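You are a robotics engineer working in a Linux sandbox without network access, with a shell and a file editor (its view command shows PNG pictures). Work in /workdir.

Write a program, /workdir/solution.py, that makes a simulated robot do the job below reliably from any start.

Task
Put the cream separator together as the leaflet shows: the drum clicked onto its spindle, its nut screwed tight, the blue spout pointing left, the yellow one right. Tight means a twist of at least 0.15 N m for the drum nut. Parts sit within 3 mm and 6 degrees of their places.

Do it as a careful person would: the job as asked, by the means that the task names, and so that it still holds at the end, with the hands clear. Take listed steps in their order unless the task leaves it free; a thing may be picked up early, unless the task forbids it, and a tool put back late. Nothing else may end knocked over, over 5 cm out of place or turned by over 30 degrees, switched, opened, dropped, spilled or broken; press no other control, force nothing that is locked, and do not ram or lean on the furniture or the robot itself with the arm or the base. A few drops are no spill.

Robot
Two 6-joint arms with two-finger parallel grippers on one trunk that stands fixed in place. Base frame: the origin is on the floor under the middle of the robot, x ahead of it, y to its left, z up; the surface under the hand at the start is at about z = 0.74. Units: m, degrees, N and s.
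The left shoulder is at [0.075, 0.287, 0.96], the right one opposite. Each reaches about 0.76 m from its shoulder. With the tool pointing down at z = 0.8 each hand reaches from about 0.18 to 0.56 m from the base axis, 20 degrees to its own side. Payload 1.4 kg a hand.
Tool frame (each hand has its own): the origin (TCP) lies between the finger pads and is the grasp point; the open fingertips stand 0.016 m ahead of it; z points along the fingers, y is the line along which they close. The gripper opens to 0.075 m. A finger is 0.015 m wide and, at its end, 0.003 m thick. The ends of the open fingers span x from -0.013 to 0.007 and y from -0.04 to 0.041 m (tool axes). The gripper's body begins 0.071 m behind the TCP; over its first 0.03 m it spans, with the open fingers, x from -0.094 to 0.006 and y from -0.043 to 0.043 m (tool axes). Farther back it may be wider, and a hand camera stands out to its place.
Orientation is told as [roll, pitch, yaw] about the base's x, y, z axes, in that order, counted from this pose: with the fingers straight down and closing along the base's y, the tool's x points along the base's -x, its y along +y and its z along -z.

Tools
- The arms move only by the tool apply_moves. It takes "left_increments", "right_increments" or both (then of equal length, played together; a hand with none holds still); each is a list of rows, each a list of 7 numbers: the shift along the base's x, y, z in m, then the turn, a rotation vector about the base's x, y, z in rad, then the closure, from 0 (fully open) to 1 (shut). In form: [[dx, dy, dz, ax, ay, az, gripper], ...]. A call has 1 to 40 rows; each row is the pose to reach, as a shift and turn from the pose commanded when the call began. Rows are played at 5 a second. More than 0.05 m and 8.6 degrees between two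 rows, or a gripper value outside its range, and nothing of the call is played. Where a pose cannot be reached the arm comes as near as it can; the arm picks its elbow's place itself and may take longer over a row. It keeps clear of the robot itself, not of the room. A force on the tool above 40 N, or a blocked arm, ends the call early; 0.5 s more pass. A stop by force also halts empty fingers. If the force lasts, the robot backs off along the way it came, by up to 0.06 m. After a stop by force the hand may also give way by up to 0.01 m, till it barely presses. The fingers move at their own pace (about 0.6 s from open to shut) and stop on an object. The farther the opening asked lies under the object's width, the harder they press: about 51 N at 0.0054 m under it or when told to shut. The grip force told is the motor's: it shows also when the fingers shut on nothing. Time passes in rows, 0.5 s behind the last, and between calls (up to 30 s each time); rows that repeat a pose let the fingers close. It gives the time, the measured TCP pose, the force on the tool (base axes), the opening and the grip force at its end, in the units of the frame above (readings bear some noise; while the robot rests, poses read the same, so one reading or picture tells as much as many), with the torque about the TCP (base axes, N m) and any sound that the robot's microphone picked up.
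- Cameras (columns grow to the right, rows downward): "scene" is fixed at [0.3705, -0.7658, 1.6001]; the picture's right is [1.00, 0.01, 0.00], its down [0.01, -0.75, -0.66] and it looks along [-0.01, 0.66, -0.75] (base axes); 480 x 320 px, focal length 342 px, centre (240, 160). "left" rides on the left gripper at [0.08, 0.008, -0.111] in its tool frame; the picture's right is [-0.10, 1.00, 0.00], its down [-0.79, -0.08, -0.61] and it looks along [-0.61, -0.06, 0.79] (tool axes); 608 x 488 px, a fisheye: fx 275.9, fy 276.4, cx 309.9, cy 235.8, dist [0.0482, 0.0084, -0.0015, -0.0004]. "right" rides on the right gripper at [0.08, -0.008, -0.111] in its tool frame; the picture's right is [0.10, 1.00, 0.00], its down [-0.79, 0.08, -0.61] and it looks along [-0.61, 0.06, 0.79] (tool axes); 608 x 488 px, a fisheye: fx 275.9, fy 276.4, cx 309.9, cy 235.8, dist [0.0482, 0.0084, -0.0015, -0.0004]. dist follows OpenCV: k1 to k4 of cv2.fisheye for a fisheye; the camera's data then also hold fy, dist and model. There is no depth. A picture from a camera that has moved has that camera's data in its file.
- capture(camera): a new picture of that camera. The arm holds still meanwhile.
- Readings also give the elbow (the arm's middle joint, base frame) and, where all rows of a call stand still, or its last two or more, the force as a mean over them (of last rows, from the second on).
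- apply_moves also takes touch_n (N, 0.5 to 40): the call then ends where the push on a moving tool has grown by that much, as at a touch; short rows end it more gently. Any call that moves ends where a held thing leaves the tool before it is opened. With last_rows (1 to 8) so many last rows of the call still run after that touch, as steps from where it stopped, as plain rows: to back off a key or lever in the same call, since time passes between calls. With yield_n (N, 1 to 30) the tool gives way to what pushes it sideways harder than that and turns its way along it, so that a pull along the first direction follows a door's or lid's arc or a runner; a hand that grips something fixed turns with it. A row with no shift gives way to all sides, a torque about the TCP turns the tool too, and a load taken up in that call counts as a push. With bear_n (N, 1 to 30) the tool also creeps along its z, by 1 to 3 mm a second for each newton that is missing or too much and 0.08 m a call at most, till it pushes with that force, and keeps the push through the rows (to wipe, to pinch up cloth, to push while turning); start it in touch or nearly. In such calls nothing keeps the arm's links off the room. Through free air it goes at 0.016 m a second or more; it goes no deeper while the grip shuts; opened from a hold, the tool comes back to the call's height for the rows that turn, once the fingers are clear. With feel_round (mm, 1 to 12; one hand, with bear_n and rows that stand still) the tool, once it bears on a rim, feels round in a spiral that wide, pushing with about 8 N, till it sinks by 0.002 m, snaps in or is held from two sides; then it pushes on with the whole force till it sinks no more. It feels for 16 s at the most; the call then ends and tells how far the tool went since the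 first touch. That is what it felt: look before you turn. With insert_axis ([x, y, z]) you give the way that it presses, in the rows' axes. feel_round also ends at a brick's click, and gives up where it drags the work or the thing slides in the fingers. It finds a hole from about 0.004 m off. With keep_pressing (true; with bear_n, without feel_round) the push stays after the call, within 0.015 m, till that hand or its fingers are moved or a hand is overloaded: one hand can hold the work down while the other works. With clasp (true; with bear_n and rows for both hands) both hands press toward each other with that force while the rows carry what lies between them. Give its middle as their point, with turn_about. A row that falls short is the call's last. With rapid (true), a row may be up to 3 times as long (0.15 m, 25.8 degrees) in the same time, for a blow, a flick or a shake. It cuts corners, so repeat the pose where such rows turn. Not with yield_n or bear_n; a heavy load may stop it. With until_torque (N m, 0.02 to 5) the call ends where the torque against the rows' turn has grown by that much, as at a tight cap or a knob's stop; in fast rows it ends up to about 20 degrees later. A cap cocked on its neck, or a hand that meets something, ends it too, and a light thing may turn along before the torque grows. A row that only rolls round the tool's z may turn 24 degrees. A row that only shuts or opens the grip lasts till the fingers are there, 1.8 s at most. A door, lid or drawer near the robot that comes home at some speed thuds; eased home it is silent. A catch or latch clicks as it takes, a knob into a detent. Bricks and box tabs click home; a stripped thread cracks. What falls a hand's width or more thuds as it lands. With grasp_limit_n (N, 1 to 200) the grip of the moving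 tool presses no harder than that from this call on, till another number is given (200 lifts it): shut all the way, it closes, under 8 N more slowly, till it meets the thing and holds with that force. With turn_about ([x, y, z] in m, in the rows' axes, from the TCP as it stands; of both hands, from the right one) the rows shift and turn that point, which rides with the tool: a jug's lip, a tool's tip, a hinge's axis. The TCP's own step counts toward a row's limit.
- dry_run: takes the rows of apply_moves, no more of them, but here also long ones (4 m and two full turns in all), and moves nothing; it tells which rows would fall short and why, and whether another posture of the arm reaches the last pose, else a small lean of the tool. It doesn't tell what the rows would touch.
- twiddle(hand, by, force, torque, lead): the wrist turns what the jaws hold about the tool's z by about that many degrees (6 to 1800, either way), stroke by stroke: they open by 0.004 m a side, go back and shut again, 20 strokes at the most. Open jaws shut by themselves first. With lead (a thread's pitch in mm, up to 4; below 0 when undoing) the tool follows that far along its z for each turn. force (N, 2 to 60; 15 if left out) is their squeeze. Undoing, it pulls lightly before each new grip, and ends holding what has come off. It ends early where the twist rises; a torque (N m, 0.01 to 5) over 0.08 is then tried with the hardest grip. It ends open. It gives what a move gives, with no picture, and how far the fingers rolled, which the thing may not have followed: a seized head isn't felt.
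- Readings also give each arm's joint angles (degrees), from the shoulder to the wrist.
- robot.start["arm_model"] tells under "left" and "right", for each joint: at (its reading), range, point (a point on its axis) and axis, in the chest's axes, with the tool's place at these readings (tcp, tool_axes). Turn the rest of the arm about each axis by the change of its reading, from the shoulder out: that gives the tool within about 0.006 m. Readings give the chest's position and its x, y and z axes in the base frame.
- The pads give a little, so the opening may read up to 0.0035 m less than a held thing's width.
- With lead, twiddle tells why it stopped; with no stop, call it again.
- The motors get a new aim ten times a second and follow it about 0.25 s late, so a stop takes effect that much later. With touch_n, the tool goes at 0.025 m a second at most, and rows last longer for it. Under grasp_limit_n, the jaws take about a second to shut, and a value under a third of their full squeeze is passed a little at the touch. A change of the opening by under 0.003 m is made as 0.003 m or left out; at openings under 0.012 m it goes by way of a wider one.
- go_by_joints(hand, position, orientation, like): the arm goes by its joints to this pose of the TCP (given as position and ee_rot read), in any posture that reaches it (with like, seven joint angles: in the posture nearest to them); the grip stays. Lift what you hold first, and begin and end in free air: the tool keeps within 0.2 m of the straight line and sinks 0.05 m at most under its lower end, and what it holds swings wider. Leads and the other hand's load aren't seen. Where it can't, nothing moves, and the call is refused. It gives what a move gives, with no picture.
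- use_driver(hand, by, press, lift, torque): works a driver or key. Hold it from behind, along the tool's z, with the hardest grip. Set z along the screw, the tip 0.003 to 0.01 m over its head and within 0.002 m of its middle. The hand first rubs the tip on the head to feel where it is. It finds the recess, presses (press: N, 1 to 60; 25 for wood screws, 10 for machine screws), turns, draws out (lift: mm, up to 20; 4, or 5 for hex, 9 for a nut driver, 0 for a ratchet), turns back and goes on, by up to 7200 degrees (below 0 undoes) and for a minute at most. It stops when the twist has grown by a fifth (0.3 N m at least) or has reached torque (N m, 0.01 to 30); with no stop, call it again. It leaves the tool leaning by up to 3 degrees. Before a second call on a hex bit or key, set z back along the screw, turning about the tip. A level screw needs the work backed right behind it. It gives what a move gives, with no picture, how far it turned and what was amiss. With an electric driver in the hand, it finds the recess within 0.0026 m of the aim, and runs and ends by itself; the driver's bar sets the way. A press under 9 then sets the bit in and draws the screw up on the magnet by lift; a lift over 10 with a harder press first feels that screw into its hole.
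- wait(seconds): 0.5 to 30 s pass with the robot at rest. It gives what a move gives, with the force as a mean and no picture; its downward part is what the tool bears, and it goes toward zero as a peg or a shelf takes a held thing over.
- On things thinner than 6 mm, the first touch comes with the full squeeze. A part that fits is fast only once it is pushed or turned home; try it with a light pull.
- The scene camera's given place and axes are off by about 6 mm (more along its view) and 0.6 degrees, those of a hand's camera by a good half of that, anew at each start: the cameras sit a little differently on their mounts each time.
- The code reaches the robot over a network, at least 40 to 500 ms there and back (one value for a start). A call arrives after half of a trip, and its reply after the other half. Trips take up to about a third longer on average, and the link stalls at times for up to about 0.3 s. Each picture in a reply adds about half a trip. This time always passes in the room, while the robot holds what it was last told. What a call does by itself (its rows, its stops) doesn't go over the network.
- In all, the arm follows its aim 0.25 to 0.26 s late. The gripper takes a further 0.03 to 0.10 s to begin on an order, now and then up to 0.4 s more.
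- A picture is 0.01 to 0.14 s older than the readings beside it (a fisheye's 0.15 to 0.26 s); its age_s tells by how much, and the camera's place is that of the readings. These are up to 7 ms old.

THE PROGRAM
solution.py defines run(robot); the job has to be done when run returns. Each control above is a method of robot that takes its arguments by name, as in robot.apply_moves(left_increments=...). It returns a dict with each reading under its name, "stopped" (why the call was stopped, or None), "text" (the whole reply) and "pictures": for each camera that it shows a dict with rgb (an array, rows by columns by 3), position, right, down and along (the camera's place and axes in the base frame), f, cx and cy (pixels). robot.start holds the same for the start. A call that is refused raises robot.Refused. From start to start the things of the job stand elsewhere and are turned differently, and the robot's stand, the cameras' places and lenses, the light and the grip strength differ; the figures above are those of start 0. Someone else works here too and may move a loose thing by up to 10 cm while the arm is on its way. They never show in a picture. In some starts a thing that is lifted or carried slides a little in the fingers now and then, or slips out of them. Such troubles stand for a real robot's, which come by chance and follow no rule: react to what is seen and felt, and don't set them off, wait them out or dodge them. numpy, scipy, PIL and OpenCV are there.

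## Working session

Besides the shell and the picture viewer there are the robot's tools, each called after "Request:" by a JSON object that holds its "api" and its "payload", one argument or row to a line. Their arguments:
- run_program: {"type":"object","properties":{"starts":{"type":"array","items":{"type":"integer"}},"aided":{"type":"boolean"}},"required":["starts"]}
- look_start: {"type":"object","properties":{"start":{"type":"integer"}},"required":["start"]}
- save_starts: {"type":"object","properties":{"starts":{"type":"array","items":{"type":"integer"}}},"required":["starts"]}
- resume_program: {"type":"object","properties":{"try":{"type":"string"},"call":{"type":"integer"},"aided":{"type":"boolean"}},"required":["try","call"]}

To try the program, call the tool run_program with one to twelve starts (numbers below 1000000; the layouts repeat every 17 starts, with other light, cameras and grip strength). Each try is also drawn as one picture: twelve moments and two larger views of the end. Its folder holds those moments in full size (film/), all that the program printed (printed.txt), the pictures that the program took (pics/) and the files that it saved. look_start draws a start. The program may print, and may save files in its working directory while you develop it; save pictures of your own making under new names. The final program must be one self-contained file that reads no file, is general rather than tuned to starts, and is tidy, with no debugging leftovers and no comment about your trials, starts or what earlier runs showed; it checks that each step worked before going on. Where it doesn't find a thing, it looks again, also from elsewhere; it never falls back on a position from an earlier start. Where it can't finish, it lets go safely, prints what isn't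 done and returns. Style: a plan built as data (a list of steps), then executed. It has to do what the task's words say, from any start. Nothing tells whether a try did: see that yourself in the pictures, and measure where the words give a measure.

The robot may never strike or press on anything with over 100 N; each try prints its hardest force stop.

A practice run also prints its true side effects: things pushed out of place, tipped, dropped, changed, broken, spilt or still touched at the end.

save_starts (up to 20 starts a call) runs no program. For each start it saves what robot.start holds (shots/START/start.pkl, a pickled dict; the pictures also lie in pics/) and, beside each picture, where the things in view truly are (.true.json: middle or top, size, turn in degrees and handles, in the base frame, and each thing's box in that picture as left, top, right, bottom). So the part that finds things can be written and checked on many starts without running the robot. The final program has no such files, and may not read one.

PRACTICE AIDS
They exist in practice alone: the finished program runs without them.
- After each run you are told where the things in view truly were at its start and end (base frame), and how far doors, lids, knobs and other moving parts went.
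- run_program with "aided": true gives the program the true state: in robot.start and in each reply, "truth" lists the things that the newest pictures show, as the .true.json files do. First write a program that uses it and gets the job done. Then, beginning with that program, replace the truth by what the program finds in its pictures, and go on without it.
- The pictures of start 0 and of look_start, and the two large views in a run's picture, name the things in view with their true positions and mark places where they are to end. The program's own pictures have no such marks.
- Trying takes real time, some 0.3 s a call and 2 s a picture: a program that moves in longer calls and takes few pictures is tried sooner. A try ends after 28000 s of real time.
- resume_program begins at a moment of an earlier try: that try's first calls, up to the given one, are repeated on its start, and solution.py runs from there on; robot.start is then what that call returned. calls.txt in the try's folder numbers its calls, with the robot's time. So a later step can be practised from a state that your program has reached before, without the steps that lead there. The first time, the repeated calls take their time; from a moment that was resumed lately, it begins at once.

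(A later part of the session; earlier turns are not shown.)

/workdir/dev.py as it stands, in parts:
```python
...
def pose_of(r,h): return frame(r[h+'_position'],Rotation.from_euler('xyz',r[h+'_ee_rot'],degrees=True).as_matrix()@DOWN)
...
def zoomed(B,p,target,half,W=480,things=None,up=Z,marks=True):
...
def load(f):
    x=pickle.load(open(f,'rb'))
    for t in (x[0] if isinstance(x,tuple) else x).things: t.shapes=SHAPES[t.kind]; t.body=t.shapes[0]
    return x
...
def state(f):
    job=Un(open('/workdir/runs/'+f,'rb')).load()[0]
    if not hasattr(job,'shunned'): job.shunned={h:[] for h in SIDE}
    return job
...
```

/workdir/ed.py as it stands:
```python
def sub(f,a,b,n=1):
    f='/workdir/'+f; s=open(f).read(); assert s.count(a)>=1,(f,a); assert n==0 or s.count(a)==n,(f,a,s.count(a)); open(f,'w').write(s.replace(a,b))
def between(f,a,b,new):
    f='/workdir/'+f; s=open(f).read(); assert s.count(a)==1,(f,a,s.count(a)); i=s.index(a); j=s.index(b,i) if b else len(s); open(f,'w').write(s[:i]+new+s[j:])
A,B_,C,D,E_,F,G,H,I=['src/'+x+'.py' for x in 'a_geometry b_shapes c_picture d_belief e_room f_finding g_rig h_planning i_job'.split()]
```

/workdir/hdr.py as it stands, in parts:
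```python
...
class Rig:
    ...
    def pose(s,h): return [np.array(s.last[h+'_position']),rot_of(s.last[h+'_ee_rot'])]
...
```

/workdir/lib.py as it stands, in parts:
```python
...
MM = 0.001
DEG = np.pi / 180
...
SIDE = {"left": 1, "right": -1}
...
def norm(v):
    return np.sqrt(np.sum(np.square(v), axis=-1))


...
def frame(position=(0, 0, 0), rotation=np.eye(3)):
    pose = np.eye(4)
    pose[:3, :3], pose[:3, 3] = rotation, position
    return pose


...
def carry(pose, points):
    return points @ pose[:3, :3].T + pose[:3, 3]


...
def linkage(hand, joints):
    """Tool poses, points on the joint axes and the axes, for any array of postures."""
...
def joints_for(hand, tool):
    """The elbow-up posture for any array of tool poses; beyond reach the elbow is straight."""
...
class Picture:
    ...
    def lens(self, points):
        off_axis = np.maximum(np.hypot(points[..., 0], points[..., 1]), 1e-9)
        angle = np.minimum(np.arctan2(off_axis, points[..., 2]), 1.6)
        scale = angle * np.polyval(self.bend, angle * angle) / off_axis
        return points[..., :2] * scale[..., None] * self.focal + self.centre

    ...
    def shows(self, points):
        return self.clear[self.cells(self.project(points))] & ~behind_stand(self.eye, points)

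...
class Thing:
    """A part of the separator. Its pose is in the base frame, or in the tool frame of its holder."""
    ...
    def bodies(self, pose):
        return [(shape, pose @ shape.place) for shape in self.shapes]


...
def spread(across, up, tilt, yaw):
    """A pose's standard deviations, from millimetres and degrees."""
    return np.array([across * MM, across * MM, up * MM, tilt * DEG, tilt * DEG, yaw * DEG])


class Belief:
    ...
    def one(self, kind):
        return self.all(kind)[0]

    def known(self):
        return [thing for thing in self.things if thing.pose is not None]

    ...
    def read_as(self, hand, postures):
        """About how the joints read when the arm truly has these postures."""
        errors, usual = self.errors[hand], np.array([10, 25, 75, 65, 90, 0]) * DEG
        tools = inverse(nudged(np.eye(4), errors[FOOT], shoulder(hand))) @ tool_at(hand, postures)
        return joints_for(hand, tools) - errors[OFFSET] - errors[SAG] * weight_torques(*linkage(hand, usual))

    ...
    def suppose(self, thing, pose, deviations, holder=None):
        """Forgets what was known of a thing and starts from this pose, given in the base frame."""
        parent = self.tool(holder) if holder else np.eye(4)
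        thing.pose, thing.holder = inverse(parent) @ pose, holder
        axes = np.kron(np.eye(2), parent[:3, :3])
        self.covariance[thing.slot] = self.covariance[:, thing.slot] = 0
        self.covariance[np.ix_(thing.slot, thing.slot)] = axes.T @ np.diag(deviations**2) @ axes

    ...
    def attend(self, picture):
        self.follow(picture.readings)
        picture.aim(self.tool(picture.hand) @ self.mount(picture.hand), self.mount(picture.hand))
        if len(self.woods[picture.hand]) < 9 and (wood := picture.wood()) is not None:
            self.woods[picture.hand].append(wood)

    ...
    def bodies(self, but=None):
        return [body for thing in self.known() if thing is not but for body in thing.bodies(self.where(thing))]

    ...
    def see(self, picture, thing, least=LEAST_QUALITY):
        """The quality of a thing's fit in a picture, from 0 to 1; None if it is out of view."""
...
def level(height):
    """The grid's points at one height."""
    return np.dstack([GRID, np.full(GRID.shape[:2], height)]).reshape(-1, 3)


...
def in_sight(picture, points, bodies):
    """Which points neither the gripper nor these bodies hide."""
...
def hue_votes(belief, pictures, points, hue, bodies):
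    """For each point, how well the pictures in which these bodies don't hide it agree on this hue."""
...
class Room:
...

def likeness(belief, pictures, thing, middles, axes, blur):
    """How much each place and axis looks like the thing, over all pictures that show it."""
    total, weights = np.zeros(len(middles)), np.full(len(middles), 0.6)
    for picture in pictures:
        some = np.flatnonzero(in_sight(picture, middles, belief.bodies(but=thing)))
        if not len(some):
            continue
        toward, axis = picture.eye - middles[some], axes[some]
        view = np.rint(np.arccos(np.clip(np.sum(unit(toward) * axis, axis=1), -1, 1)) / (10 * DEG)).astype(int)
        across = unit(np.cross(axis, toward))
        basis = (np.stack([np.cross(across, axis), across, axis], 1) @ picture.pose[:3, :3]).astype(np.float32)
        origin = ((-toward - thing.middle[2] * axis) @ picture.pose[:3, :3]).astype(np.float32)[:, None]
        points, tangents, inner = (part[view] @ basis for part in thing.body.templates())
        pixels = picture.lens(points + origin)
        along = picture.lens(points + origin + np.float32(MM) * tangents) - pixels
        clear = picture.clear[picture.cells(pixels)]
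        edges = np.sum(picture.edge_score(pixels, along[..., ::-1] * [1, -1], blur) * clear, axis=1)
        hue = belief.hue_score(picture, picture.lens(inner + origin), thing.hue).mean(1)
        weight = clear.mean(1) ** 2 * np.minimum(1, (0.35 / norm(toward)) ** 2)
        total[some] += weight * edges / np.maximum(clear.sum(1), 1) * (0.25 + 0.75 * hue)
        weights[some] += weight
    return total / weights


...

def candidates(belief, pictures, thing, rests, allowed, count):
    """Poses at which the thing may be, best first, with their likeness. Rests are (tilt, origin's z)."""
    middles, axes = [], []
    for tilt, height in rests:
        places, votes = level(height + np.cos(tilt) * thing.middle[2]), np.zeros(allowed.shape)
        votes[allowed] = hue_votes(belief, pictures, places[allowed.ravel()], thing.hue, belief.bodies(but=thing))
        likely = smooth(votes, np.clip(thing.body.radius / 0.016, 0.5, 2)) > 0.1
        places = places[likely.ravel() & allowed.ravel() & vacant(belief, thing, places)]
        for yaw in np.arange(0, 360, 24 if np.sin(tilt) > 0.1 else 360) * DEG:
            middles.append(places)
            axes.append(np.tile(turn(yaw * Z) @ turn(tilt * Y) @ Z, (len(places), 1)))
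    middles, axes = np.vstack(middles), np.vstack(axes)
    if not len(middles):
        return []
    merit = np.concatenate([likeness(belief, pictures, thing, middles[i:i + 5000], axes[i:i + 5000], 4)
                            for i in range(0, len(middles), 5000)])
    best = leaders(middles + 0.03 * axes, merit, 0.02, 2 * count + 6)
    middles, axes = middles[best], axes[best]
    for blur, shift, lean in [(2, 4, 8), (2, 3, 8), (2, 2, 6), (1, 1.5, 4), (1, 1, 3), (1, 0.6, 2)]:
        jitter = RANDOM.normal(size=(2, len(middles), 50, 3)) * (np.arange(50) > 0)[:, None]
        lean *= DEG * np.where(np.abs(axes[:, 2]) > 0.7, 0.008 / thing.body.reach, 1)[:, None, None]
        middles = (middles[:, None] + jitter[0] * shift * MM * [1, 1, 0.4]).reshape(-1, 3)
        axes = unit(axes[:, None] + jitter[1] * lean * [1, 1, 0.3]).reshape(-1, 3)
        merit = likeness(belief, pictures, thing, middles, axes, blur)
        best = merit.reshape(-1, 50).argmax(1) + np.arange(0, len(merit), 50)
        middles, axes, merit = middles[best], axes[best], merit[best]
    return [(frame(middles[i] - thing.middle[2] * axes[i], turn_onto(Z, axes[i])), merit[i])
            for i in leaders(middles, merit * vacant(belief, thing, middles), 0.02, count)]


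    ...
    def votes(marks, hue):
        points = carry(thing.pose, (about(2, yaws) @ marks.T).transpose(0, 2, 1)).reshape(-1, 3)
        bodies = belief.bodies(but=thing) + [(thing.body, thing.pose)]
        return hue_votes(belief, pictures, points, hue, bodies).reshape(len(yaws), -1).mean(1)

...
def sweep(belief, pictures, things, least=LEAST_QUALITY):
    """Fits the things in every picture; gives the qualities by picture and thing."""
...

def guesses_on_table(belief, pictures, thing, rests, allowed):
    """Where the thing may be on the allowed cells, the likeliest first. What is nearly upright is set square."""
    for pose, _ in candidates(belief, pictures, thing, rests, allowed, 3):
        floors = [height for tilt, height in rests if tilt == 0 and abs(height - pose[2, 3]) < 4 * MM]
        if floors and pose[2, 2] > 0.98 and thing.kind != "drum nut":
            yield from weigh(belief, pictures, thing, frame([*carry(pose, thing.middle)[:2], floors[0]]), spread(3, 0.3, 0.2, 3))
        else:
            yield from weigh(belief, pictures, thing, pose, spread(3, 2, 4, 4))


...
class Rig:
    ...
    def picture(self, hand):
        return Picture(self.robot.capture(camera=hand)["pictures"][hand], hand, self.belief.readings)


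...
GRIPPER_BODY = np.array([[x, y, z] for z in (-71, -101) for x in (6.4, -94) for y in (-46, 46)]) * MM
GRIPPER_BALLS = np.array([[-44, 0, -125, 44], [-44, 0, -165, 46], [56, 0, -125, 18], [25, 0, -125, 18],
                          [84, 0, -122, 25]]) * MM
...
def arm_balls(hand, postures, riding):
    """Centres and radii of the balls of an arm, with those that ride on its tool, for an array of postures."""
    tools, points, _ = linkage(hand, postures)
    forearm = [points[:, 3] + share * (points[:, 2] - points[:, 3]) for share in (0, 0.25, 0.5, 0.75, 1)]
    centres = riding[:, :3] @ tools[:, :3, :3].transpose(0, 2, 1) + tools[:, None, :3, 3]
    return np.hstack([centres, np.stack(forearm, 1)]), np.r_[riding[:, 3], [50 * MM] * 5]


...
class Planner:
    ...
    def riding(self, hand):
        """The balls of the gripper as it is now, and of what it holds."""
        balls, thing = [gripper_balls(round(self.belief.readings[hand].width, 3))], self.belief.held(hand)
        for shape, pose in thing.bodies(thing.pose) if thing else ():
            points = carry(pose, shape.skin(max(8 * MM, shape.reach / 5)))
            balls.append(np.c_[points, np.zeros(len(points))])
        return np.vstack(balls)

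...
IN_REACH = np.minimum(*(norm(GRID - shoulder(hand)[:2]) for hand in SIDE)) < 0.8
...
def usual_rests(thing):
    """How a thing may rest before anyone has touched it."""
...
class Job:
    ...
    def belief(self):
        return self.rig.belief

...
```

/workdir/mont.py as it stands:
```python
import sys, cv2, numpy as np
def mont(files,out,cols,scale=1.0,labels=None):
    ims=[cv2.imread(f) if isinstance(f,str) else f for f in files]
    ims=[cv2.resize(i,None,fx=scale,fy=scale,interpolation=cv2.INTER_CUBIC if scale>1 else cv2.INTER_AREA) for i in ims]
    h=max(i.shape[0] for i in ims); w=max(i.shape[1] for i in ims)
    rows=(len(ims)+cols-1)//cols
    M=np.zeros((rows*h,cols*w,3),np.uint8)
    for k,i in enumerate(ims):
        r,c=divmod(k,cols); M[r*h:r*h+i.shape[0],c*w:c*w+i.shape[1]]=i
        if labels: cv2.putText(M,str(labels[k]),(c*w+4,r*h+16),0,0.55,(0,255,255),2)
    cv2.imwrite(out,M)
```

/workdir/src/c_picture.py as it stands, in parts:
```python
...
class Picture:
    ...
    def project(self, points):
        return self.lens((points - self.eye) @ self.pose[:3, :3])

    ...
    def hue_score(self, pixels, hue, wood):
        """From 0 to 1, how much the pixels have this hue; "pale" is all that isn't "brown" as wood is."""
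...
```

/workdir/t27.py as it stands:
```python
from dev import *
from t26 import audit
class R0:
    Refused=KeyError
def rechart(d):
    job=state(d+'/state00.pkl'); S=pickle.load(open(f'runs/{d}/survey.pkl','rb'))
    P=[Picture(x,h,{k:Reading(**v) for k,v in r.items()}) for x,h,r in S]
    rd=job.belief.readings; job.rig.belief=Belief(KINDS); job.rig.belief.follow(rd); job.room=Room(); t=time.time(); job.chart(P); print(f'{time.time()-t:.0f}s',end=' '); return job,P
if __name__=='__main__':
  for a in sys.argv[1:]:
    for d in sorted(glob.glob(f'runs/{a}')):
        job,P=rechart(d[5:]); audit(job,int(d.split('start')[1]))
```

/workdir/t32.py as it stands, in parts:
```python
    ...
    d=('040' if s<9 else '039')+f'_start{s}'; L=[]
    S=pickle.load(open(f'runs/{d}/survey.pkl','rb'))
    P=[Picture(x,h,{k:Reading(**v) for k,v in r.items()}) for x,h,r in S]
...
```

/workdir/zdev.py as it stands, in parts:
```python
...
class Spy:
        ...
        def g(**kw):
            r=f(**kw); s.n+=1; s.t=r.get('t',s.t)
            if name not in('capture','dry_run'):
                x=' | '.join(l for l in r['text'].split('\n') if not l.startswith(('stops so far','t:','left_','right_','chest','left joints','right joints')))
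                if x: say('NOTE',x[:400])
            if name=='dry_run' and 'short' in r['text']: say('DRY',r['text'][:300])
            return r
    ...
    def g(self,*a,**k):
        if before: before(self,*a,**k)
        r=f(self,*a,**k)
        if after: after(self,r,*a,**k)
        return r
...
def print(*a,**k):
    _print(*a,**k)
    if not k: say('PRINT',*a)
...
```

View /workdir/v/a.png

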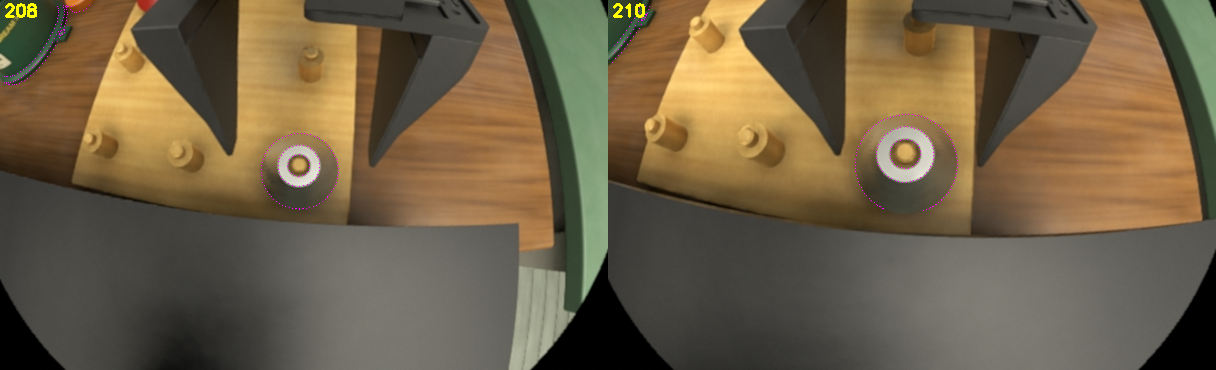

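```bash
cd /workdir && ls runs/047_start29/ | grep -v "look\|state" ; ls runs/047_start29/film; cat > t40.py <<'EOF'
from dev import *
job=state('047_start29/state06.pkl'); B=job.belief
d=pickle.load(open('runs/047_start29/look0210.pkl','rb')); q=joints_for('right',d['tool']); T,P,A=linkage('right',q)
print(q/DEG); print(P*1000); print(T[:3,3]*1000); print(B.read_as('right',q[None])/DEG)
print([(t.kind,(t.pose[:3,3]*1000).round()) for t in B.known() if t.pose[1,3]<-0.1])
EOF
python3 t40.py; cat sh2.py | head -5
```

```text
calls.txt
film
film.png
pics
printed.txt
servo.txt
solution.py
survey.pkl
trace.txt
00_0s.png
01_33s.png
02_76s.png
03_131s.png
04_169s.png
05_215s.png
06_274s.png
07_326s.png
08_384s.png
09_481s.png
10_606s.png
11_680s.png
[ -9.08  22.54 135.43  40.04  93.    -6.95]
[[  60.   -300.    960.  ]
 [  79.75 -303.16  960.  ]
 [ 179.67 -319.13 1203.84]
 [ 325.34 -342.41  999.23]
 [ 302.74 -338.8   928.86]
 [ 302.74 -338.8   928.86]]
[ 208.89 -337.98  784.69]
[[ -9.44  23.98 133.62  42.2   91.57  -5.19]]
[('cone disc', array([ 200., -337.,  762.])), ('top disc', array([ 383., -165.,  762.])), ('drum nut', array([ 425., -349.,  747.])), ('tank stopper', array([ 377., -342.,  751.]))]
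# big zoom with gamma: sh2.py RUN n.. [half=mm]
import sys,glob,pickle,cv2,numpy as np
from mont import mont
run=glob.glob('/workdir/runs/'+sys.argv[1]+'*')[0]; opt=dict(a.split('=') for a in sys.argv[2:] if '=' in a); ims=[[],[]]; ns=[int(a) for a in sys.argv[2:] if a.isdigit()]
U=lambda v:v/np.linalg.norm(v)
```

```bash
cd /workdir && cat > t41.py <<'EOF'
from dev import *
ims=[]
for s in map(int,sys.argv[1:]):
    st=pickle.load(open(f'shots/{s}/start.pkl','rb')); c=st['pictures']['scene']; K=5
    R=np.stack([c['right'],c['down'],c['along']],1); o=np.array(c['position'])
    def pr(p): x=(p-o)@R; return x[...,:2]/x[...,2:]*c['f']+[c['cx'],c['cy']],x[...,2]
    q=joints_for('right',pose_of(st,'right')); cs,r=arm_balls('right',q[None],GRIPPER_BALLS); T,P,A=linkage('right',q)
    m=pr(P[4])[0].astype(int); x0,y0=m[0]-50,m[1]-50
    im=cv2.resize(np.ascontiguousarray(c['rgb'][y0:y0+110,x0:x0+100,::-1]),None,fx=K,fy=K,interpolation=cv2.INTER_CUBIC); im=(255*(im/255.)**0.55).astype(np.uint8)
    for p,rr in zip(cs[0],r):
        u,z=pr(p); cv2.circle(im,tuple(((u-[x0,y0])*K).astype(int).tolist()),int(rr/z*c['f']*K),(255,0,255),1)
    for p in list(P[2:5])+list(carry(T,GRIPPER_BODY))+[T[:3,3]]: cv2.circle(im,tuple(((pr(p)[0]-[x0,y0])*K).astype(int).tolist()),3,(0,255,0),-1)
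    ims.append(im); print(q/DEG)
mont(ims,'v/a.png',len(ims))
EOF
python3 t41.py 0 7 12
```

```text
[29.13 12.02 87.04 80.56 89.52 28.53]Traceback (most recent call last):
  File "/workdir/t41.py", line 9, in <module>
    im=cv2.resize(np.ascontiguousarray(c['rgb'][y0:y0+110,x0:x0+100,::-1]),None,fx=K,fy=K,interpolation=cv2.INTER_CUBIC); im=(255*(im/255.)**0.55).astype(np.uint8)
cv2.error: OpenCV(4.12.0) /io/opencv/modules/imgproc/src/resize.cpp:4208: error: (-215:Assertion failed) !ssize.empty() in function 'resize'
```

View /workdir/v/a.png

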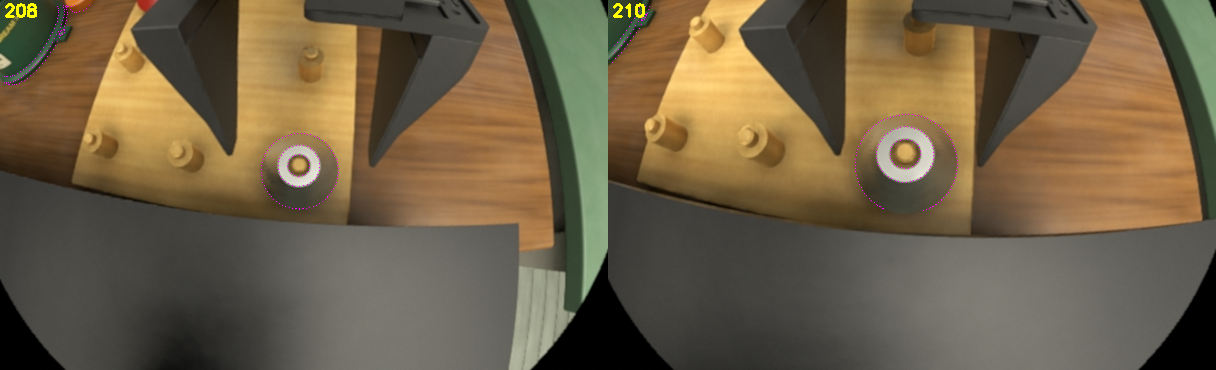

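```bash
cd /workdir && sed -i 's/x0,y0=m\[0\]-50,m\[1\]-50/x0,y0=max(m[0]-50,0),max(m[1]-50,0)/' t41.py && python3 t41.py 0 3 8
```

```text
[29.13 12.02 87.04 80.56 89.52 28.53]
[27.67 10.04 88.64 80.34 90.73 27.47]
[12.7   9.4  83.05 87.17 89.67 12.4 ]
```

View /workdir/v/a.png

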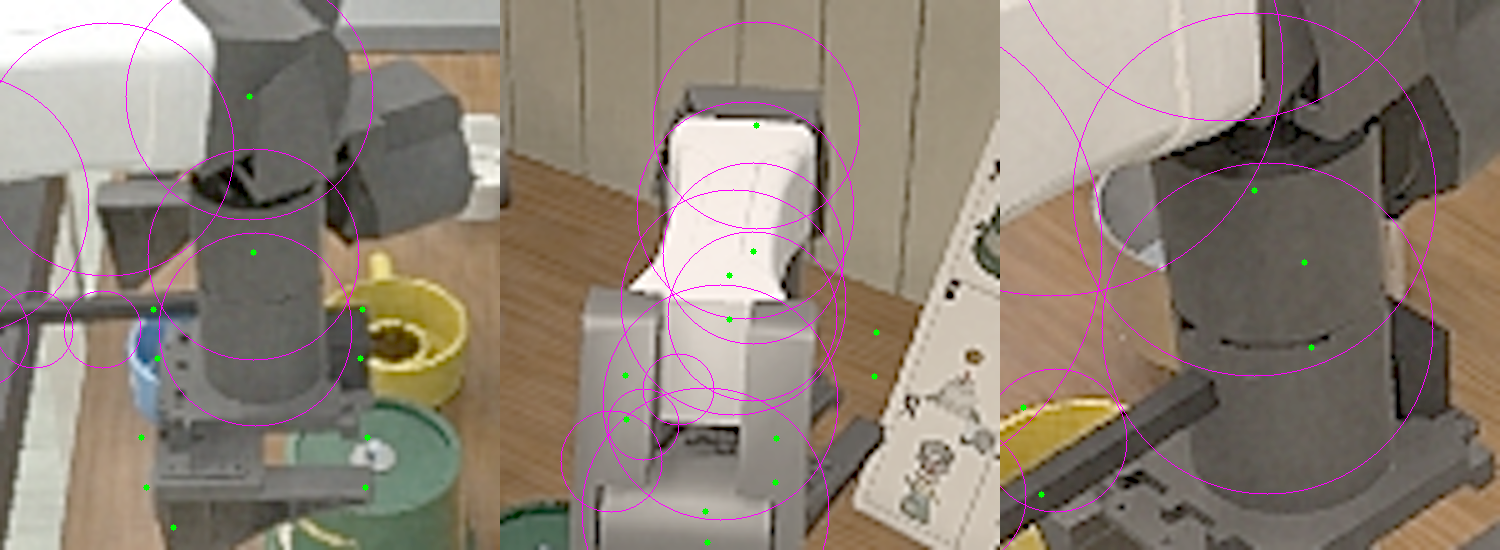

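```bash
cd /workdir && cat > t41.py <<'EOF'
from dev import *
ims=[]
for a in sys.argv[1:]:
    s=int(a[1:]); h={'l':'left','r':'right'}[a[0]]
    st=pickle.load(open(f'shots/{s}/start.pkl','rb')); c=st['pictures']['scene']; K=4
    R=np.stack([c['right'],c['down'],c['along']],1); o=np.array(c['position'])
    def pr(p): x=(p-o)@R; return x[...,:2]/x[...,2:]*c['f']+[c['cx'],c['cy']],x[...,2]
    q=joints_for(h,pose_of(st,h)); T,P,A=linkage(h,q); ax=A[4]*np.sign(A[4][0])
    m=pr(P[4])[0].astype(int); x0,y0=max(m[0]-40,0),max(m[1]-50,0)
    im=cv2.resize(np.ascontiguousarray(c['rgb'][y0:y0+90,x0:x0+100,::-1]),None,fx=K,fy=K,interpolation=cv2.INTER_CUBIC); im=(255*(im/255.)**0.55).astype(np.uint8)
    for p,rr in [(P[4]+ax*0.075,0.04)]:
        u,z=pr(p); cv2.circle(im,tuple(((u-[x0,y0])*K).astype(int).tolist()),int(rr/z*c['f']*K),(255,0,255),1)
    for p in list(P[3:5])+[P[4]+ax*k*0.025 for k in range(5)]: cv2.circle(im,tuple(((pr(p)[0]-[x0,y0])*K).astype(int).tolist()),2,(0,255,0),-1)
    ims.append(im)
mont(ims,'v/a.png',4,labels=sys.argv[1:])
EOF
python3 t41.py r0 r1 r2 r5 r7 r10 r12 r14
```

```text
(no output)
```

View /workdir/v/a.png

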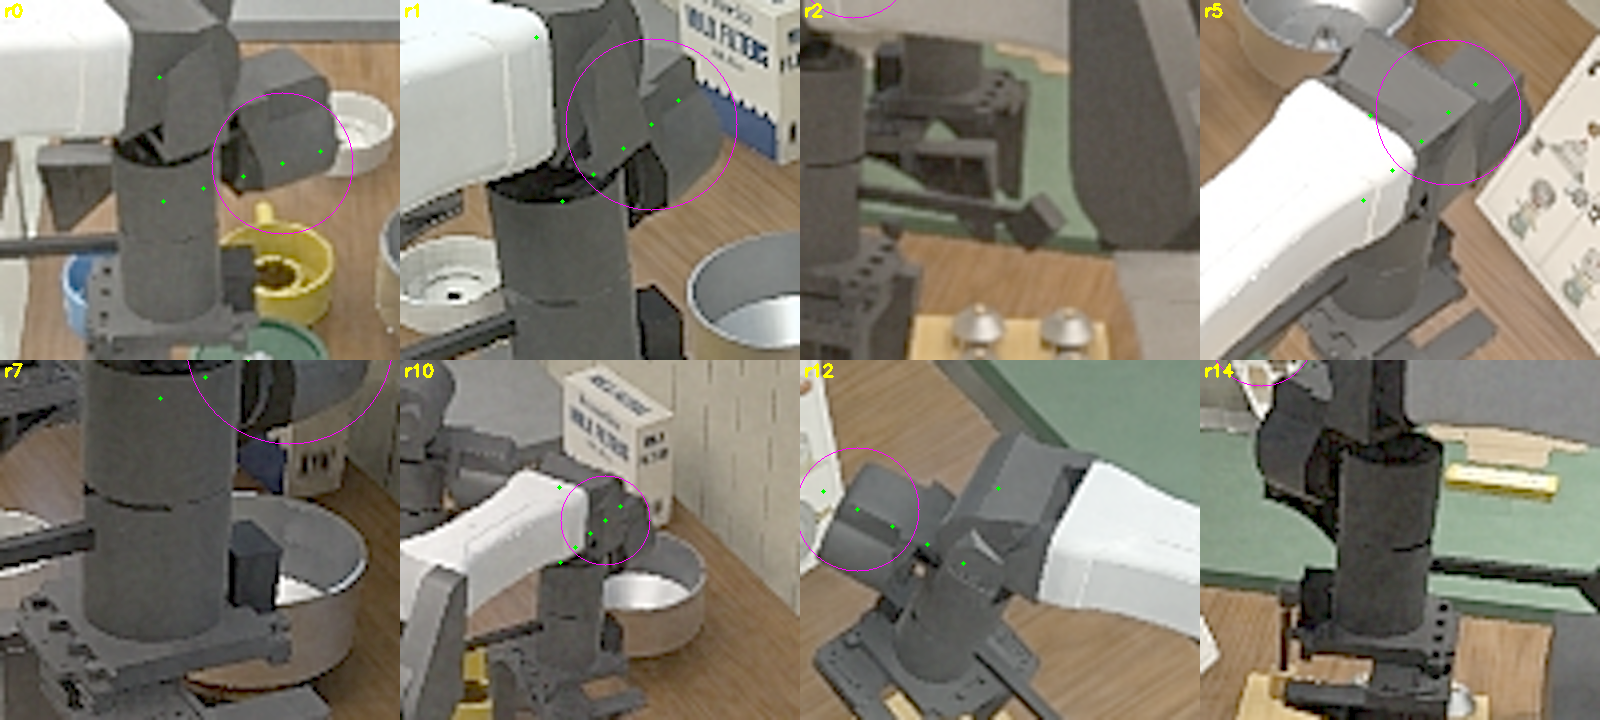

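```bash
cd /workdir && export OMP_NUM_THREADS=1 OPENBLAS_NUM_THREADS=1 && cat runs/*/trace.txt | grep NOTE | sed 's/^\[[0-9 ]*\] //; s/[0-9.-]\+/N/g' | cut -c1-130 | sort | uniq -c | sort -rn | head; sed -n 1,70p src/c_picture.py; cat > t42.py <<'EOF'
from t27 import *
job,P=rechart('047_start30'); B=job.belief; t=B.one('milk float'); print(t.pose)
tp=np.array([0.276,0.134+0.002,0.748]); ims=[]
B.suppose(t,frame(tp-0.008*Z),spread(3,0.3,0.2,3))
for i,p in enumerate(P):
    B.attend(p)
    if in_sight(p,tp[None],B.bodies(but=t))[0]:
        top=carry(t.pose,np.array([[0,0,0.016]])); px=p.project(top)
        print(i,B.see(p,t,9),B.hue_score(p,px,'orange'),B.hue_score(p,px,'brown'),p.rgb[int(px[0,1]),int(px[0,0])],np.median(B.woods[p.hand],0)); ims.append(zoomed(B,p,tp,0.08,300,[t]))
mont(ims,'v/a.png',5)
EOF
python3 t42.py
```

```text
     62 NOTE stops so far: N
     15 NOTE heard: snap
      4 NOTE the right forearm leant on something, up to N N
      3 NOTE left hand out of reach, approached as far as the arm can: row N (row N: the arm would meet the robot's body; short by N m and
      1 NOTE the right forearm leant on something, up to N N | stopped in row N (right hand): the force on the tool passed its limit at N 
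      1 NOTE stops so far: N | stopped in row N (right hand): the arm was blocked; the commanded pose is now the measured one
      1 NOTE stopped in row N (right hand): the arm was blocked; the commanded pose is now the measured one
      1 NOTE right hand out of reach, approached as far as the arm can: row N (row N: the arm would meet the other arm; short by N m and N


# ---------------------------------------------------------------- pictures

DIRECTIONS = 8

# Hues as log(red / green) and log(blue / green) against the table's wood, and their widths.
HUES = {"green": (-0.85, 0.2, 0.25, 0.16), "blue": (-0.75, 0.72, 0.25, 0.2), "yellow": (-0.11, -0.75, 0.13, 0.32),
        "red": (0.75, 0.1, 0.3, 0.25), "orange": (0.24, -0.38, 0.13, 0.25), "brass": (-0.1, -0.6, 0.14, 0.28),
        "grey": (-0.31, 0.38, 0.11, 0.17), "black": (-0.13, 0.14, 0.2, 0.25)}
TABLE_TOP = np.stack(np.meshgrid(np.arange(0.3, 0.68, 0.012), np.arange(-0.55, 0.6, 0.012), [TABLE]), -1).reshape(-1, 3)


def smooth(image, sigma):
    return cv2.GaussianBlur(image, (0, 0), sigma)


def behind_stand(eye, points, margin=4 * MM):
    """Which points the robot's own stand hides from an eye: the rays to them cross its top or its underside."""
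    rays = points - eye
    shares = (STAND_EDGE[2] - np.array([0, STAND_THICKNESS]) - eye[..., 2:]) / (rays[..., 2:] + 1e-12)
    return np.any((shares > 0) & (shares < 0.99) & (eye[..., :1] + shares * rays[..., :1] < STAND_EDGE[0] + margin), axis=-1)


class Picture:
    """A hand camera's picture, with the readings of both arms at its moment."""

    def __init__(self, data, hand, readings):
        self.hand, self.readings = hand, readings
        self.rgb = np.asarray(data["rgb"])[:400]
        self.focal = np.array([data["f"], data["fy"]])
        self.centre = np.array([data["cx"], data["cy"]]) - 0.5
        self.bend = np.r_[np.array(data["dist"])[::-1], 1]
        self.tone = smooth(np.sqrt(self.rgb.astype(np.float32) + 8), 0.6)
        self.size = np.array(self.rgb.shape[1::-1])
        self.pose = self.clear = None
        self.maps = {}

    def aim(self, pose, mount):
        """Takes the camera's pose, and masks the lens's rim and the gripper."""
        self.pose = pose
        clear = np.zeros(self.rgb.shape[:2], np.uint8)
        cv2.circle(clear, tuple(self.centre.astype(int).tolist()), 312, 1, -1)
        clear[:4] = clear[:, :4] = clear[:, -4:] = clear[-35:] = 0
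        width = self.readings[self.hand].width
        for block in [PALM] + [f for wedge in FINGER_WEDGES for f in both_fingers(wedge, width)]:
            pixels = self.lens(carry(inverse(mount), solid(block, (4, 4, 4))))
            hull = cv2.convexHull(np.rint(pixels).astype(np.int32))
            cv2.fillConvexPoly(clear, hull, 0)
            cv2.polylines(clear, [hull], True, 0, 6)
        self.clear = clear > 0

    def lens(self, points):
        off_axis = np.maximum(np.hypot(points[..., 0], points[..., 1]), 1e-9)
        angle = np.minimum(np.arctan2(off_axis, points[..., 2]), 1.6)
        scale = angle * np.polyval(self.bend, angle * angle) / off_axis
        return points[..., :2] * scale[..., None] * self.focal + self.centre

    @property
    def eye(self):
        return self.pose[:3, 3]

    def project(self, points):
        return self.lens((points - self.eye) @ self.pose[:3, :3])

    def cells(self, pixels):
        cells = np.clip(pixels + 0.5, 0, self.size - 1).astype(np.int32)
        return cells[..., 1], cells[..., 0]

    def shows(self, points):
26s None
0 0.6543796445707788 [0.] [0.] [250 236 187] [156. 114.  80.]
1 0.5964171696360823 [0.03] [1.] [255 199 132] [156. 114.  80.]
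2 0.6056355804077904 [0.] [0.] [255 255 246] [156. 114.  80.]
3 0.41897483387131684 [0.] [0.] [233 226 188] [156. 114.  80.]
4 0.5966361274844131 [0.01] [1.] [243 195 133] [156. 114.  80.]
9 0.7005448489116087 [0.01] [1.] [231 185 120] [153. 110.  74.]
10 0.6949823916079193 [0.] [1.] [254 209 139] [153. 110.  74.]
12 0.6543229246033421 [0.] [1.] [228 187 128] [153. 110.  74.]
13 0.6448796337541179 [0.01] [1.] [246 197 131] [153. 110.  74.]
14 0.6542809630065171 [0.] [1.] [235 191 126] [153. 110.  74.]
```

View /workdir/v/a.png

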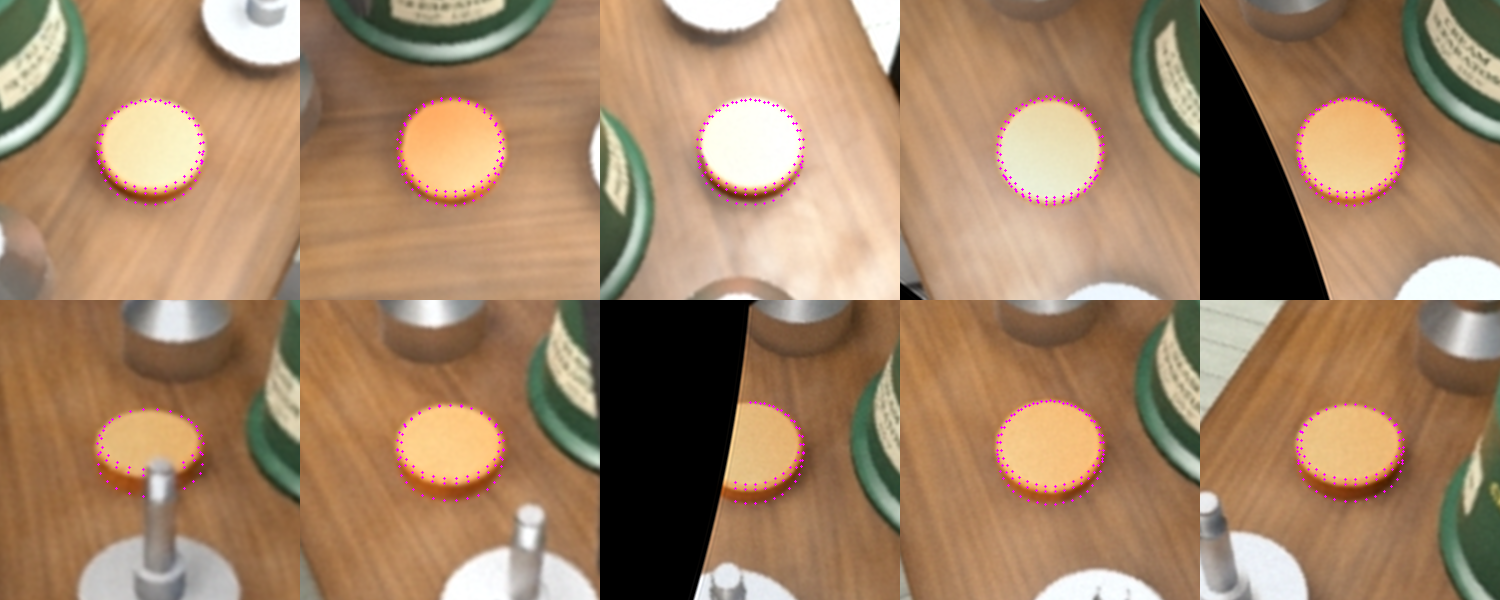

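```bash
cd /workdir && export OMP_NUM_THREADS=1 OPENBLAS_NUM_THREADS=1 && sed -n '/def edge_score/,/^def fit_outline/p' src/c_picture.py | head -75; ls -d runs/*/survey.pkl | wc -l; ls runs/*/survey.pkl | tr '\n' ' ' | sed 's/runs\///g; s/\/survey.pkl//g'
```

```text
    def edge_score(self, pixels, normals, blur):
        layer = np.rint(np.arctan2(normals[..., 1], normals[..., 0]) * DIRECTIONS / np.pi).astype(int) % DIRECTIONS
        return self.edge_map(blur)[(layer, *self.cells(pixels))] * np.float32(1 / 255)

    def match(self, pixels, normals, within):
        """How far along each normal the nearest clear edge lies, and how far to trust it."""
        steps = np.arange(-2 * within - 3, 2 * within + 4) * 0.5
        lines = (pixels[:, None] + steps[:, None] * normals[:, None]).astype(np.float32)
        along = (normals[:, None, ::-1] * [1, -1]).astype(np.float32)
        tone = sum(cv2.remap(self.tone, lines + k * along, None, cv2.INTER_LINEAR) for k in (-1, 0, 1)) / 3
        rise, steps = norm(tone[:, 2:] - tone[:, :-2]), steps[2:-2]
        before, here, after = rise[:, :-2], rise[:, 1:-1], rise[:, 2:]
        merit = ((here >= before) & (here > after) & (np.abs(steps) <= within)) * np.sqrt(np.maximum(here - 0.12, 0))
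        merit = merit * np.exp(-0.5 * (steps / (0.6 * within)) ** 2)
        best = np.arange(len(pixels)), merit.argmax(1)
        a, b, c = before[best], here[best], after[best]
        offset = steps[best[1]] + 0.25 * (c - a) / np.maximum(2 * b - a - c, 1e-6)
        found = merit[best] > 0
        return offset * found, found * b * b / (b * b + 0.3**2)


def root(covariance):
    values, vectors = np.linalg.eigh(covariance)
    return vectors * np.sqrt(np.maximum(values, 0))


def search_outline(picture, points, tangents, centre, covariance):
    """The twist that lays an outline best onto the picture's edges, within its uncertainty."""
    few = slice(None, None, max(1, len(points) // 90))
    pixels, normals, follow = picture.linear(points[few], tangents[few], centre)
    scale = root(covariance)
    follow = follow @ scale
    spreads, axes = np.linalg.eigh(np.einsum("nij,nik->jk", follow, follow) / len(pixels))
    spreads = np.sqrt(np.maximum(spreads, 1e-12))
    if spreads[-1] < 0.9:
        return np.zeros(6)
    tries = 1.3 * RANDOM.normal(size=(int(np.clip(150 * spreads[-1] * spreads[-2] ** 0.5, 400, 6000)), 6))
    tries[0] = 0
    for blur, jitter in [(4, 3), (4, 2), (2, 2), (2, 1.2), (1, 1), (1, 0.6), (1, 0.4)]:
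        if blur > 1 and blur > spreads[-1] / 1.5:
            continue
        places = pixels + (tries @ follow.reshape(-1, 6).T).reshape(len(tries), -1, 2)
        merit = picture.edge_score(places, normals, blur).mean(1) - 0.003 * np.sum(tries**2, axis=1)
        best = tries[np.argsort(-merit)[:8 * blur + 4]]
        step = RANDOM.normal(size=(len(best) * 30, 6)) * np.minimum(jitter / spreads, 0.4)
        tries = np.vstack([best, np.repeat(best, 30, 0) + step @ axes.T])
    return scale @ best[0]


@dataclass
class Sighting:
    """What one picture tells of a thing's pose: information about a twist from the expected one."""

    information: np.ndarray
    pull: np.ndarray
    quality: float
    surprise: float
    count: int


def fit_outline(picture, outline, centre, covariance):
29
039_start10 039_start11 039_start12 039_start13 039_start14 039_start15 039_start16 039_start9 040_start0 040_start1 040_start2 040_start3 040_start4 040_start5 040_start6 040_start7 040_start8 041_start0 041_start10 041_start3 044_start19 044_start21 044_start27 047_start24 047_start25 047_start26 047_start29 047_start30 047_start31 
```

```bash
cd /workdir && sed -n '/    def linear/,/def edge_score/p' src/c_picture.py | tail -n +9; sed -n '/^def fit_outline/,$p' src/c_picture.py
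```

```text
    def edge_map(self, blur):
        """Edge strength from 0 to 1 for each direction of the normal, spread over blur pixels."""
        if blur not in self.maps:
            gx, gy = (cv2.Sobel(self.tone, -1, *d, ksize=3) / 8 for d in ((1, 0), (0, 1)))
            xx, xy, yy = ((a * b).sum(2) for a, b in ((gx, gx), (gx, gy), (gy, gy)))
            size = np.sqrt(xx + yy) + 1e-6
            ridge = np.clip(size / smooth(size, 1.5) - 0.7, 0, 0.5) * 2
            strength = ridge * size**2 / (size**2 + 0.3**2)
            layers = []
            for angle in np.arange(DIRECTIONS) * np.pi / DIRECTIONS:
                c, s = float(np.cos(angle)), float(np.sin(angle))
                layer = strength * ((c * c * xx + 2 * c * s * xy + s * s * yy) / size**2) ** 6
                layers.append(np.minimum(smooth(layer, blur) * max(1, blur), 1) * 255)
            self.maps[blur] = np.array(layers, np.uint8)
        return self.maps[blur]

    def wood(self):
        """The table's colour, where enough of it shows."""
        colours = self.rgb[self.cells(self.project(TABLE_TOP[self.shows(TABLE_TOP)]))].astype(float) + 6
        brown = (colours[:, 0] > 1.1 * colours[:, 1]) & (colours[:, 1] > colours[:, 2])
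        return np.median(colours[brown], 0) if brown.sum() > 150 else None

    def hue_score(self, pixels, hue, wood):
        """From 0 to 1, how much the pixels have this hue; "pale" is all that isn't "brown" as wood is."""
        if hue not in self.maps:
            shade = np.log((smooth(self.rgb.astype(np.float32), 0.8) + 6) / wood.astype(np.float32))
            tint = shade[..., ::2] - shade[..., 1:2]
            if hue in ("pale", "brown"):
                score = (tint @ [-1, 0.5] > 0.28) == (hue == "pale")
            else:
                score = np.exp(-0.5 * np.sum(((tint - HUES[hue][:2]) / HUES[hue][2:]) ** 2, axis=2))
            if hue == "black":
                score *= np.clip(-3 * shade[..., 1] - 0.9, 0, 1)
            self.maps[hue] = (255 * score).astype(np.uint8)
        return self.maps[hue][self.cells(pixels)] * np.float32(1 / 255)

    def edge_score(self, pixels, normals, blur):
def fit_outline(picture, outline, centre, covariance):
    """Fits an outline, a function of the twist from its expected pose; None if too little shows."""
    points, tangents = outline(np.zeros(6))
    if len(points) < 14:
        return None
    twist = search_outline(picture, points, tangents, centre, covariance)
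    for within in (3, 2, 1.5, 1.5):
        points, tangents = outline(twist)
        if len(points) < 14:
            return None
        pixels, normals, follow = picture.linear(points, tangents, centre + twist[:3])
        offset, trust = picture.match(pixels, normals, within)
        slope = np.einsum("ni,nij->nj", normals, follow)
        weight = trust / (1 + (offset / (0.3 * within)) ** 2) / 0.5**2
        information = slope.T @ (slope * weight[:, None])
        pull = slope.T @ (weight * offset) + information @ twist
        twist = covariance @ np.linalg.solve(np.eye(6) + information @ covariance, pull)
    distance = norm(centre - picture.eye)
    sight = unit(centre - picture.eye)
    wobble = np.diag([(0.0006 * distance) ** 2] * 3 + [(0.25 * DEG) ** 2] * 3)
    wobble[:3, :3] += (0.003 * distance) ** 2 * np.outer(sight, sight)
    soften = np.linalg.inv(np.eye(6) + information @ wobble)
    information, pull = soften @ information, soften @ pull
    weighed = np.linalg.solve(np.eye(6) + information @ covariance, pull)
    quality = np.mean(trust * np.exp(-0.5 * (offset / 0.6) ** 2))
    return Sighting(information, pull, quality, np.sqrt(abs(weighed @ covariance @ weighed)), len(points))
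```

```bash
cd /workdir && export OMP_NUM_THREADS=1 OPENBLAS_NUM_THREADS=1 && cat > e3.py <<'EOF'
from ed import *
sub(F,'''def likeness(belief, pictures, thing, middles, axes, blur):
    """How much each place and axis looks like the thing, over all pictures that show it."""''','''def likeness(belief, pictures, thing, middles, axes, blur, by_hue):
    """How much each place and axis looks like the thing, over all pictures that show it."""''')
sub(F,"hue = belief.hue_score(picture, picture.lens(inner + origin), thing.hue).mean(1)","hue = belief.hue_score(picture, picture.lens(inner + origin), thing.hue).mean(1) if by_hue else 1")
sub(F,"def candidates(belief, pictures, thing, rests, allowed, count):","def candidates(belief, pictures, thing, rests, allowed, by_hue, count):")
sub(F,'''        places, votes = level(height + np.cos(tilt) * thing.middle[2]), np.zeros(allowed.shape)
        votes[allowed] = hue_votes(belief, pictures, places[allowed.ravel()], thing.hue, belief.bodies(but=thing))
''','''        places, votes = level(height + np.cos(tilt) * thing.middle[2]), allowed.astype(float)
        if by_hue:
            votes[allowed] = hue_votes(belief, pictures, places[allowed.ravel()], thing.hue, belief.bodies(but=thing))
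''')
sub(F,"axes[i:i + 5000], 4)","axes[i:i + 5000], 4, by_hue)")
sub(F,"middles, axes, blur)\n        best","middles, axes, blur, by_hue)\n        best")
sub(F,"def guesses_on_table(belief, pictures, thing, rests, allowed):","def guesses_on_table(belief, pictures, thing, rests, allowed, by_hue=True):")
sub(F,"candidates(belief, pictures, thing, rests, allowed, 3)","candidates(belief, pictures, thing, rests, allowed, by_hue, 3)")
# wrist motor
sub(H,'''    tools, points, _ = linkage(hand, postures)
    forearm = [points[:, 3] + share * (points[:, 2] - points[:, 3]) for share in (0, 0.25, 0.5, 0.75, 1)]
''','''    tools, points, axes = linkage(hand, postures)
    forearm = [points[:, 3] + share * (points[:, 2] - points[:, 3]) for share in (0, 0.25, 0.5, 0.75, 1)]
    wrist_motor = points[:, 4] + 72 * MM * SIDE[hand] * axes[:, 4]
''')
sub(H,"np.stack(forearm, 1)]), np.r_[riding[:, 3], [50 * MM] * 5]","np.stack(forearm + [wrist_motor], 1)]), np.r_[riding[:, 3], [50 * MM] * 5, 45 * MM]")
EOF
python3 e3.py; cat > t43.py <<'EOF'
from t27 import *
def stats(B,P,t,pose,dev):
    B.suppose(t,pose,dev); q=sweep(B,P,[t],np.inf)[:,0]; t.pose=None; ok=~np.isnan(q); d=np.array([norm(p.eye-carry(pose,t.middle)) for p in P]); w=np.minimum(1,(0.35/d)**2)*ok
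    return np.nansum(w*q)/(w.sum()+0.3),np.sum(q>0.42),np.sort(np.nan_to_num(q))[-2]
for d in sys.argv[1:]:
    job,P=rechart(d); B=job.belief; s=int(d.split('start')[1]); out=[]
    allowed=(job.room.to_edge>0)&IN_REACH&(job.room.to_tall>0)
    for k in ['milk float','drum nut','drum hood','float chamber','tank stopper','top disc','cone disc','drum bottom']:
        t=B.one(k); pose=t.pose; t0=time.time()
        G=list(guesses_on_table(B,P,t,usual_rests(t),allowed,False)); 
        hit=[i for i,(m,g) in enumerate(G) if pose is None or norm(carry(g[0],t.middle)-carry(pose,t.middle))<0.008]
        if pose is None: pose=G[0][1][0]
        tr=stats(B,P,t,*(G[hit[0]][1] if hit else (pose,spread(3,2,4,4))))
        ghost=Thing(k,t.slot); ghost.pose=pose; B.things.append(ghost); ghost.slot=B.things[0].slot
        Fs=[stats(B,P,t,*g) for by in (True,False) for m,g in list(guesses_on_table(B,P,t,usual_rests(t),allowed,by))]
        B.things.pop(); t.pose=pose
        out.append(f"{k.split()[1][:4]}{'' if hit==[0] else hit}:{tr[0]:.2f}/{tr[2]:.2f}"+(' F%.2f/%.2f'%max(Fs)[::2] if Fs else '')+(f'({time.time()-t0:.0f}s)' if time.time()-t0>40 else ''))
    print(s,' '.join(out),flush=True)
EOF
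python3 -c "from dev import *"; (timeout 560 python3 t43.py 047_start30 047_start24 047_start25 044_start19 > o1.txt 2>&1 & timeout 560 python3 t43.py 047_start29 047_start26 047_start31 044_start27 > o2.txt 2>&1; wait); cat o1.txt o2.txt
```

```text
24s 30 floa:0.59/0.69 nut:0.79/0.86 F0.67/0.82 hood:0.70/0.79 cham:0.61/0.74 stop:0.58/0.67 disc:0.68/0.81 disc:0.75/0.84 F0.30/0.50 bott:0.64/0.69
24s 24 floa:0.57/0.67 nut:0.81/0.89 F0.62/0.82 hood:0.74/0.81 cham:0.67/0.72 stop:0.58/0.66 F0.32/0.45 disc:0.74/0.83 disc:0.74/0.80 F0.23/0.45 bott:0.65/0.70 F0.25/0.38
22s 25 floa:0.59/0.67 F0.33/0.42 nut:0.81/0.89 F0.66/0.86 hood:0.75/0.82 F0.28/0.45 cham:0.75/0.92 stop:0.59/0.70 disc:0.67/0.77 F0.22/0.69 disc:0.73/0.79 F0.33/0.41 bott:0.67/0.79
22s 19 floa:0.56/0.67 nut:0.78/0.84 F0.66/0.78 hood:0.69/0.80 cham:0.68/0.78 stop:0.55/0.62 disc:0.68/0.76 disc:0.75/0.81 F0.34/0.55 bott:0.63/0.70
24s 29 floa:0.60/0.71 nut[1]:0.63/0.73 F0.62/0.75 hood:0.68/0.76 cham:0.61/0.73 stop:0.56/0.65 disc:0.69/0.77 disc:0.77/0.85 F0.32/0.69 bott:0.62/0.66 F0.29/0.45
23s 26 floa:0.59/0.68 nut:0.83/0.90 F0.64/0.75 hood:0.75/0.86 cham:0.69/0.80 stop:0.62/0.70 F0.36/0.48 disc:0.71/0.78 F0.32/0.42 disc:0.78/0.85 F0.29/0.44 bott:0.57/0.63 F0.33/0.47
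24s 31 floa:0.60/0.70 nut:0.78/0.91 F0.59/0.79 hood:0.69/0.81 cham:0.57/0.69 stop:0.54/0.69 F0.28/0.49 disc:0.66/0.81 disc:0.79/0.91 bott:0.58/0.69 F0.34/0.55
23s 27 floa:0.57/0.64 nut:0.79/0.86 F0.70/0.79 hood:0.64/0.73 cham:0.62/0.72 stop:0.54/0.65 F0.35/0.42 disc:0.70/0.80 F0.38/0.62 disc:0.72/0.78 bott:0.60/0.67
```

```bash
cd /workdir && export OMP_NUM_THREADS=1 OPENBLAS_NUM_THREADS=1 && cat > t44.py <<'EOF'
from t27 import *
ims=[]
for d in sys.argv[1:]:
    job,P=rechart(d); B=job.belief; s=int(d.split('start')[1]); t=B.one('drum nut'); pose=t.pose
    allowed=(job.room.to_edge>0)&IN_REACH&(job.room.to_tall>0)
    ghost=Thing(t.kind,t.slot); ghost.pose=pose; B.things.append(ghost); ghost.slot=B.things[0].slot
    for by in (True,False):
        for m,g in list(guesses_on_table(B,P,t,usual_rests(t),allowed,by))[:2]:
            print(s,by,round(m,1),g[0][:3,3]*1000); B.suppose(t,*g); p=min([p for p in P if p.shows(g[0][None,:3,3])[0]],key=lambda p:norm(p.eye-g[0][:3,3])); ims.append(zoomed(B,p,g[0][:3,3],0.06,260,[t])); t.pose=None
mont(ims,'v/a.png',6)
EOF
python3 t44.py 047_start30 047_start29 044_start27
```

```text
23s 30 True 2.1 [440.67 313.48 748.89]
30 False 7.9 [ 642.95 -204.76  744.77]
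30 False 6.7 [651.56 -48.22 744.99]
22s 29 False 7.4 [ 570.79 -190.17  747.3 ]
29 False 8.7 [548.53 -64.99 750.75]
23s 27 False 7.6 [ 613.15 -290.54  744.42]
27 False 8.8 [ 595.59 -309.46  745.16]
```

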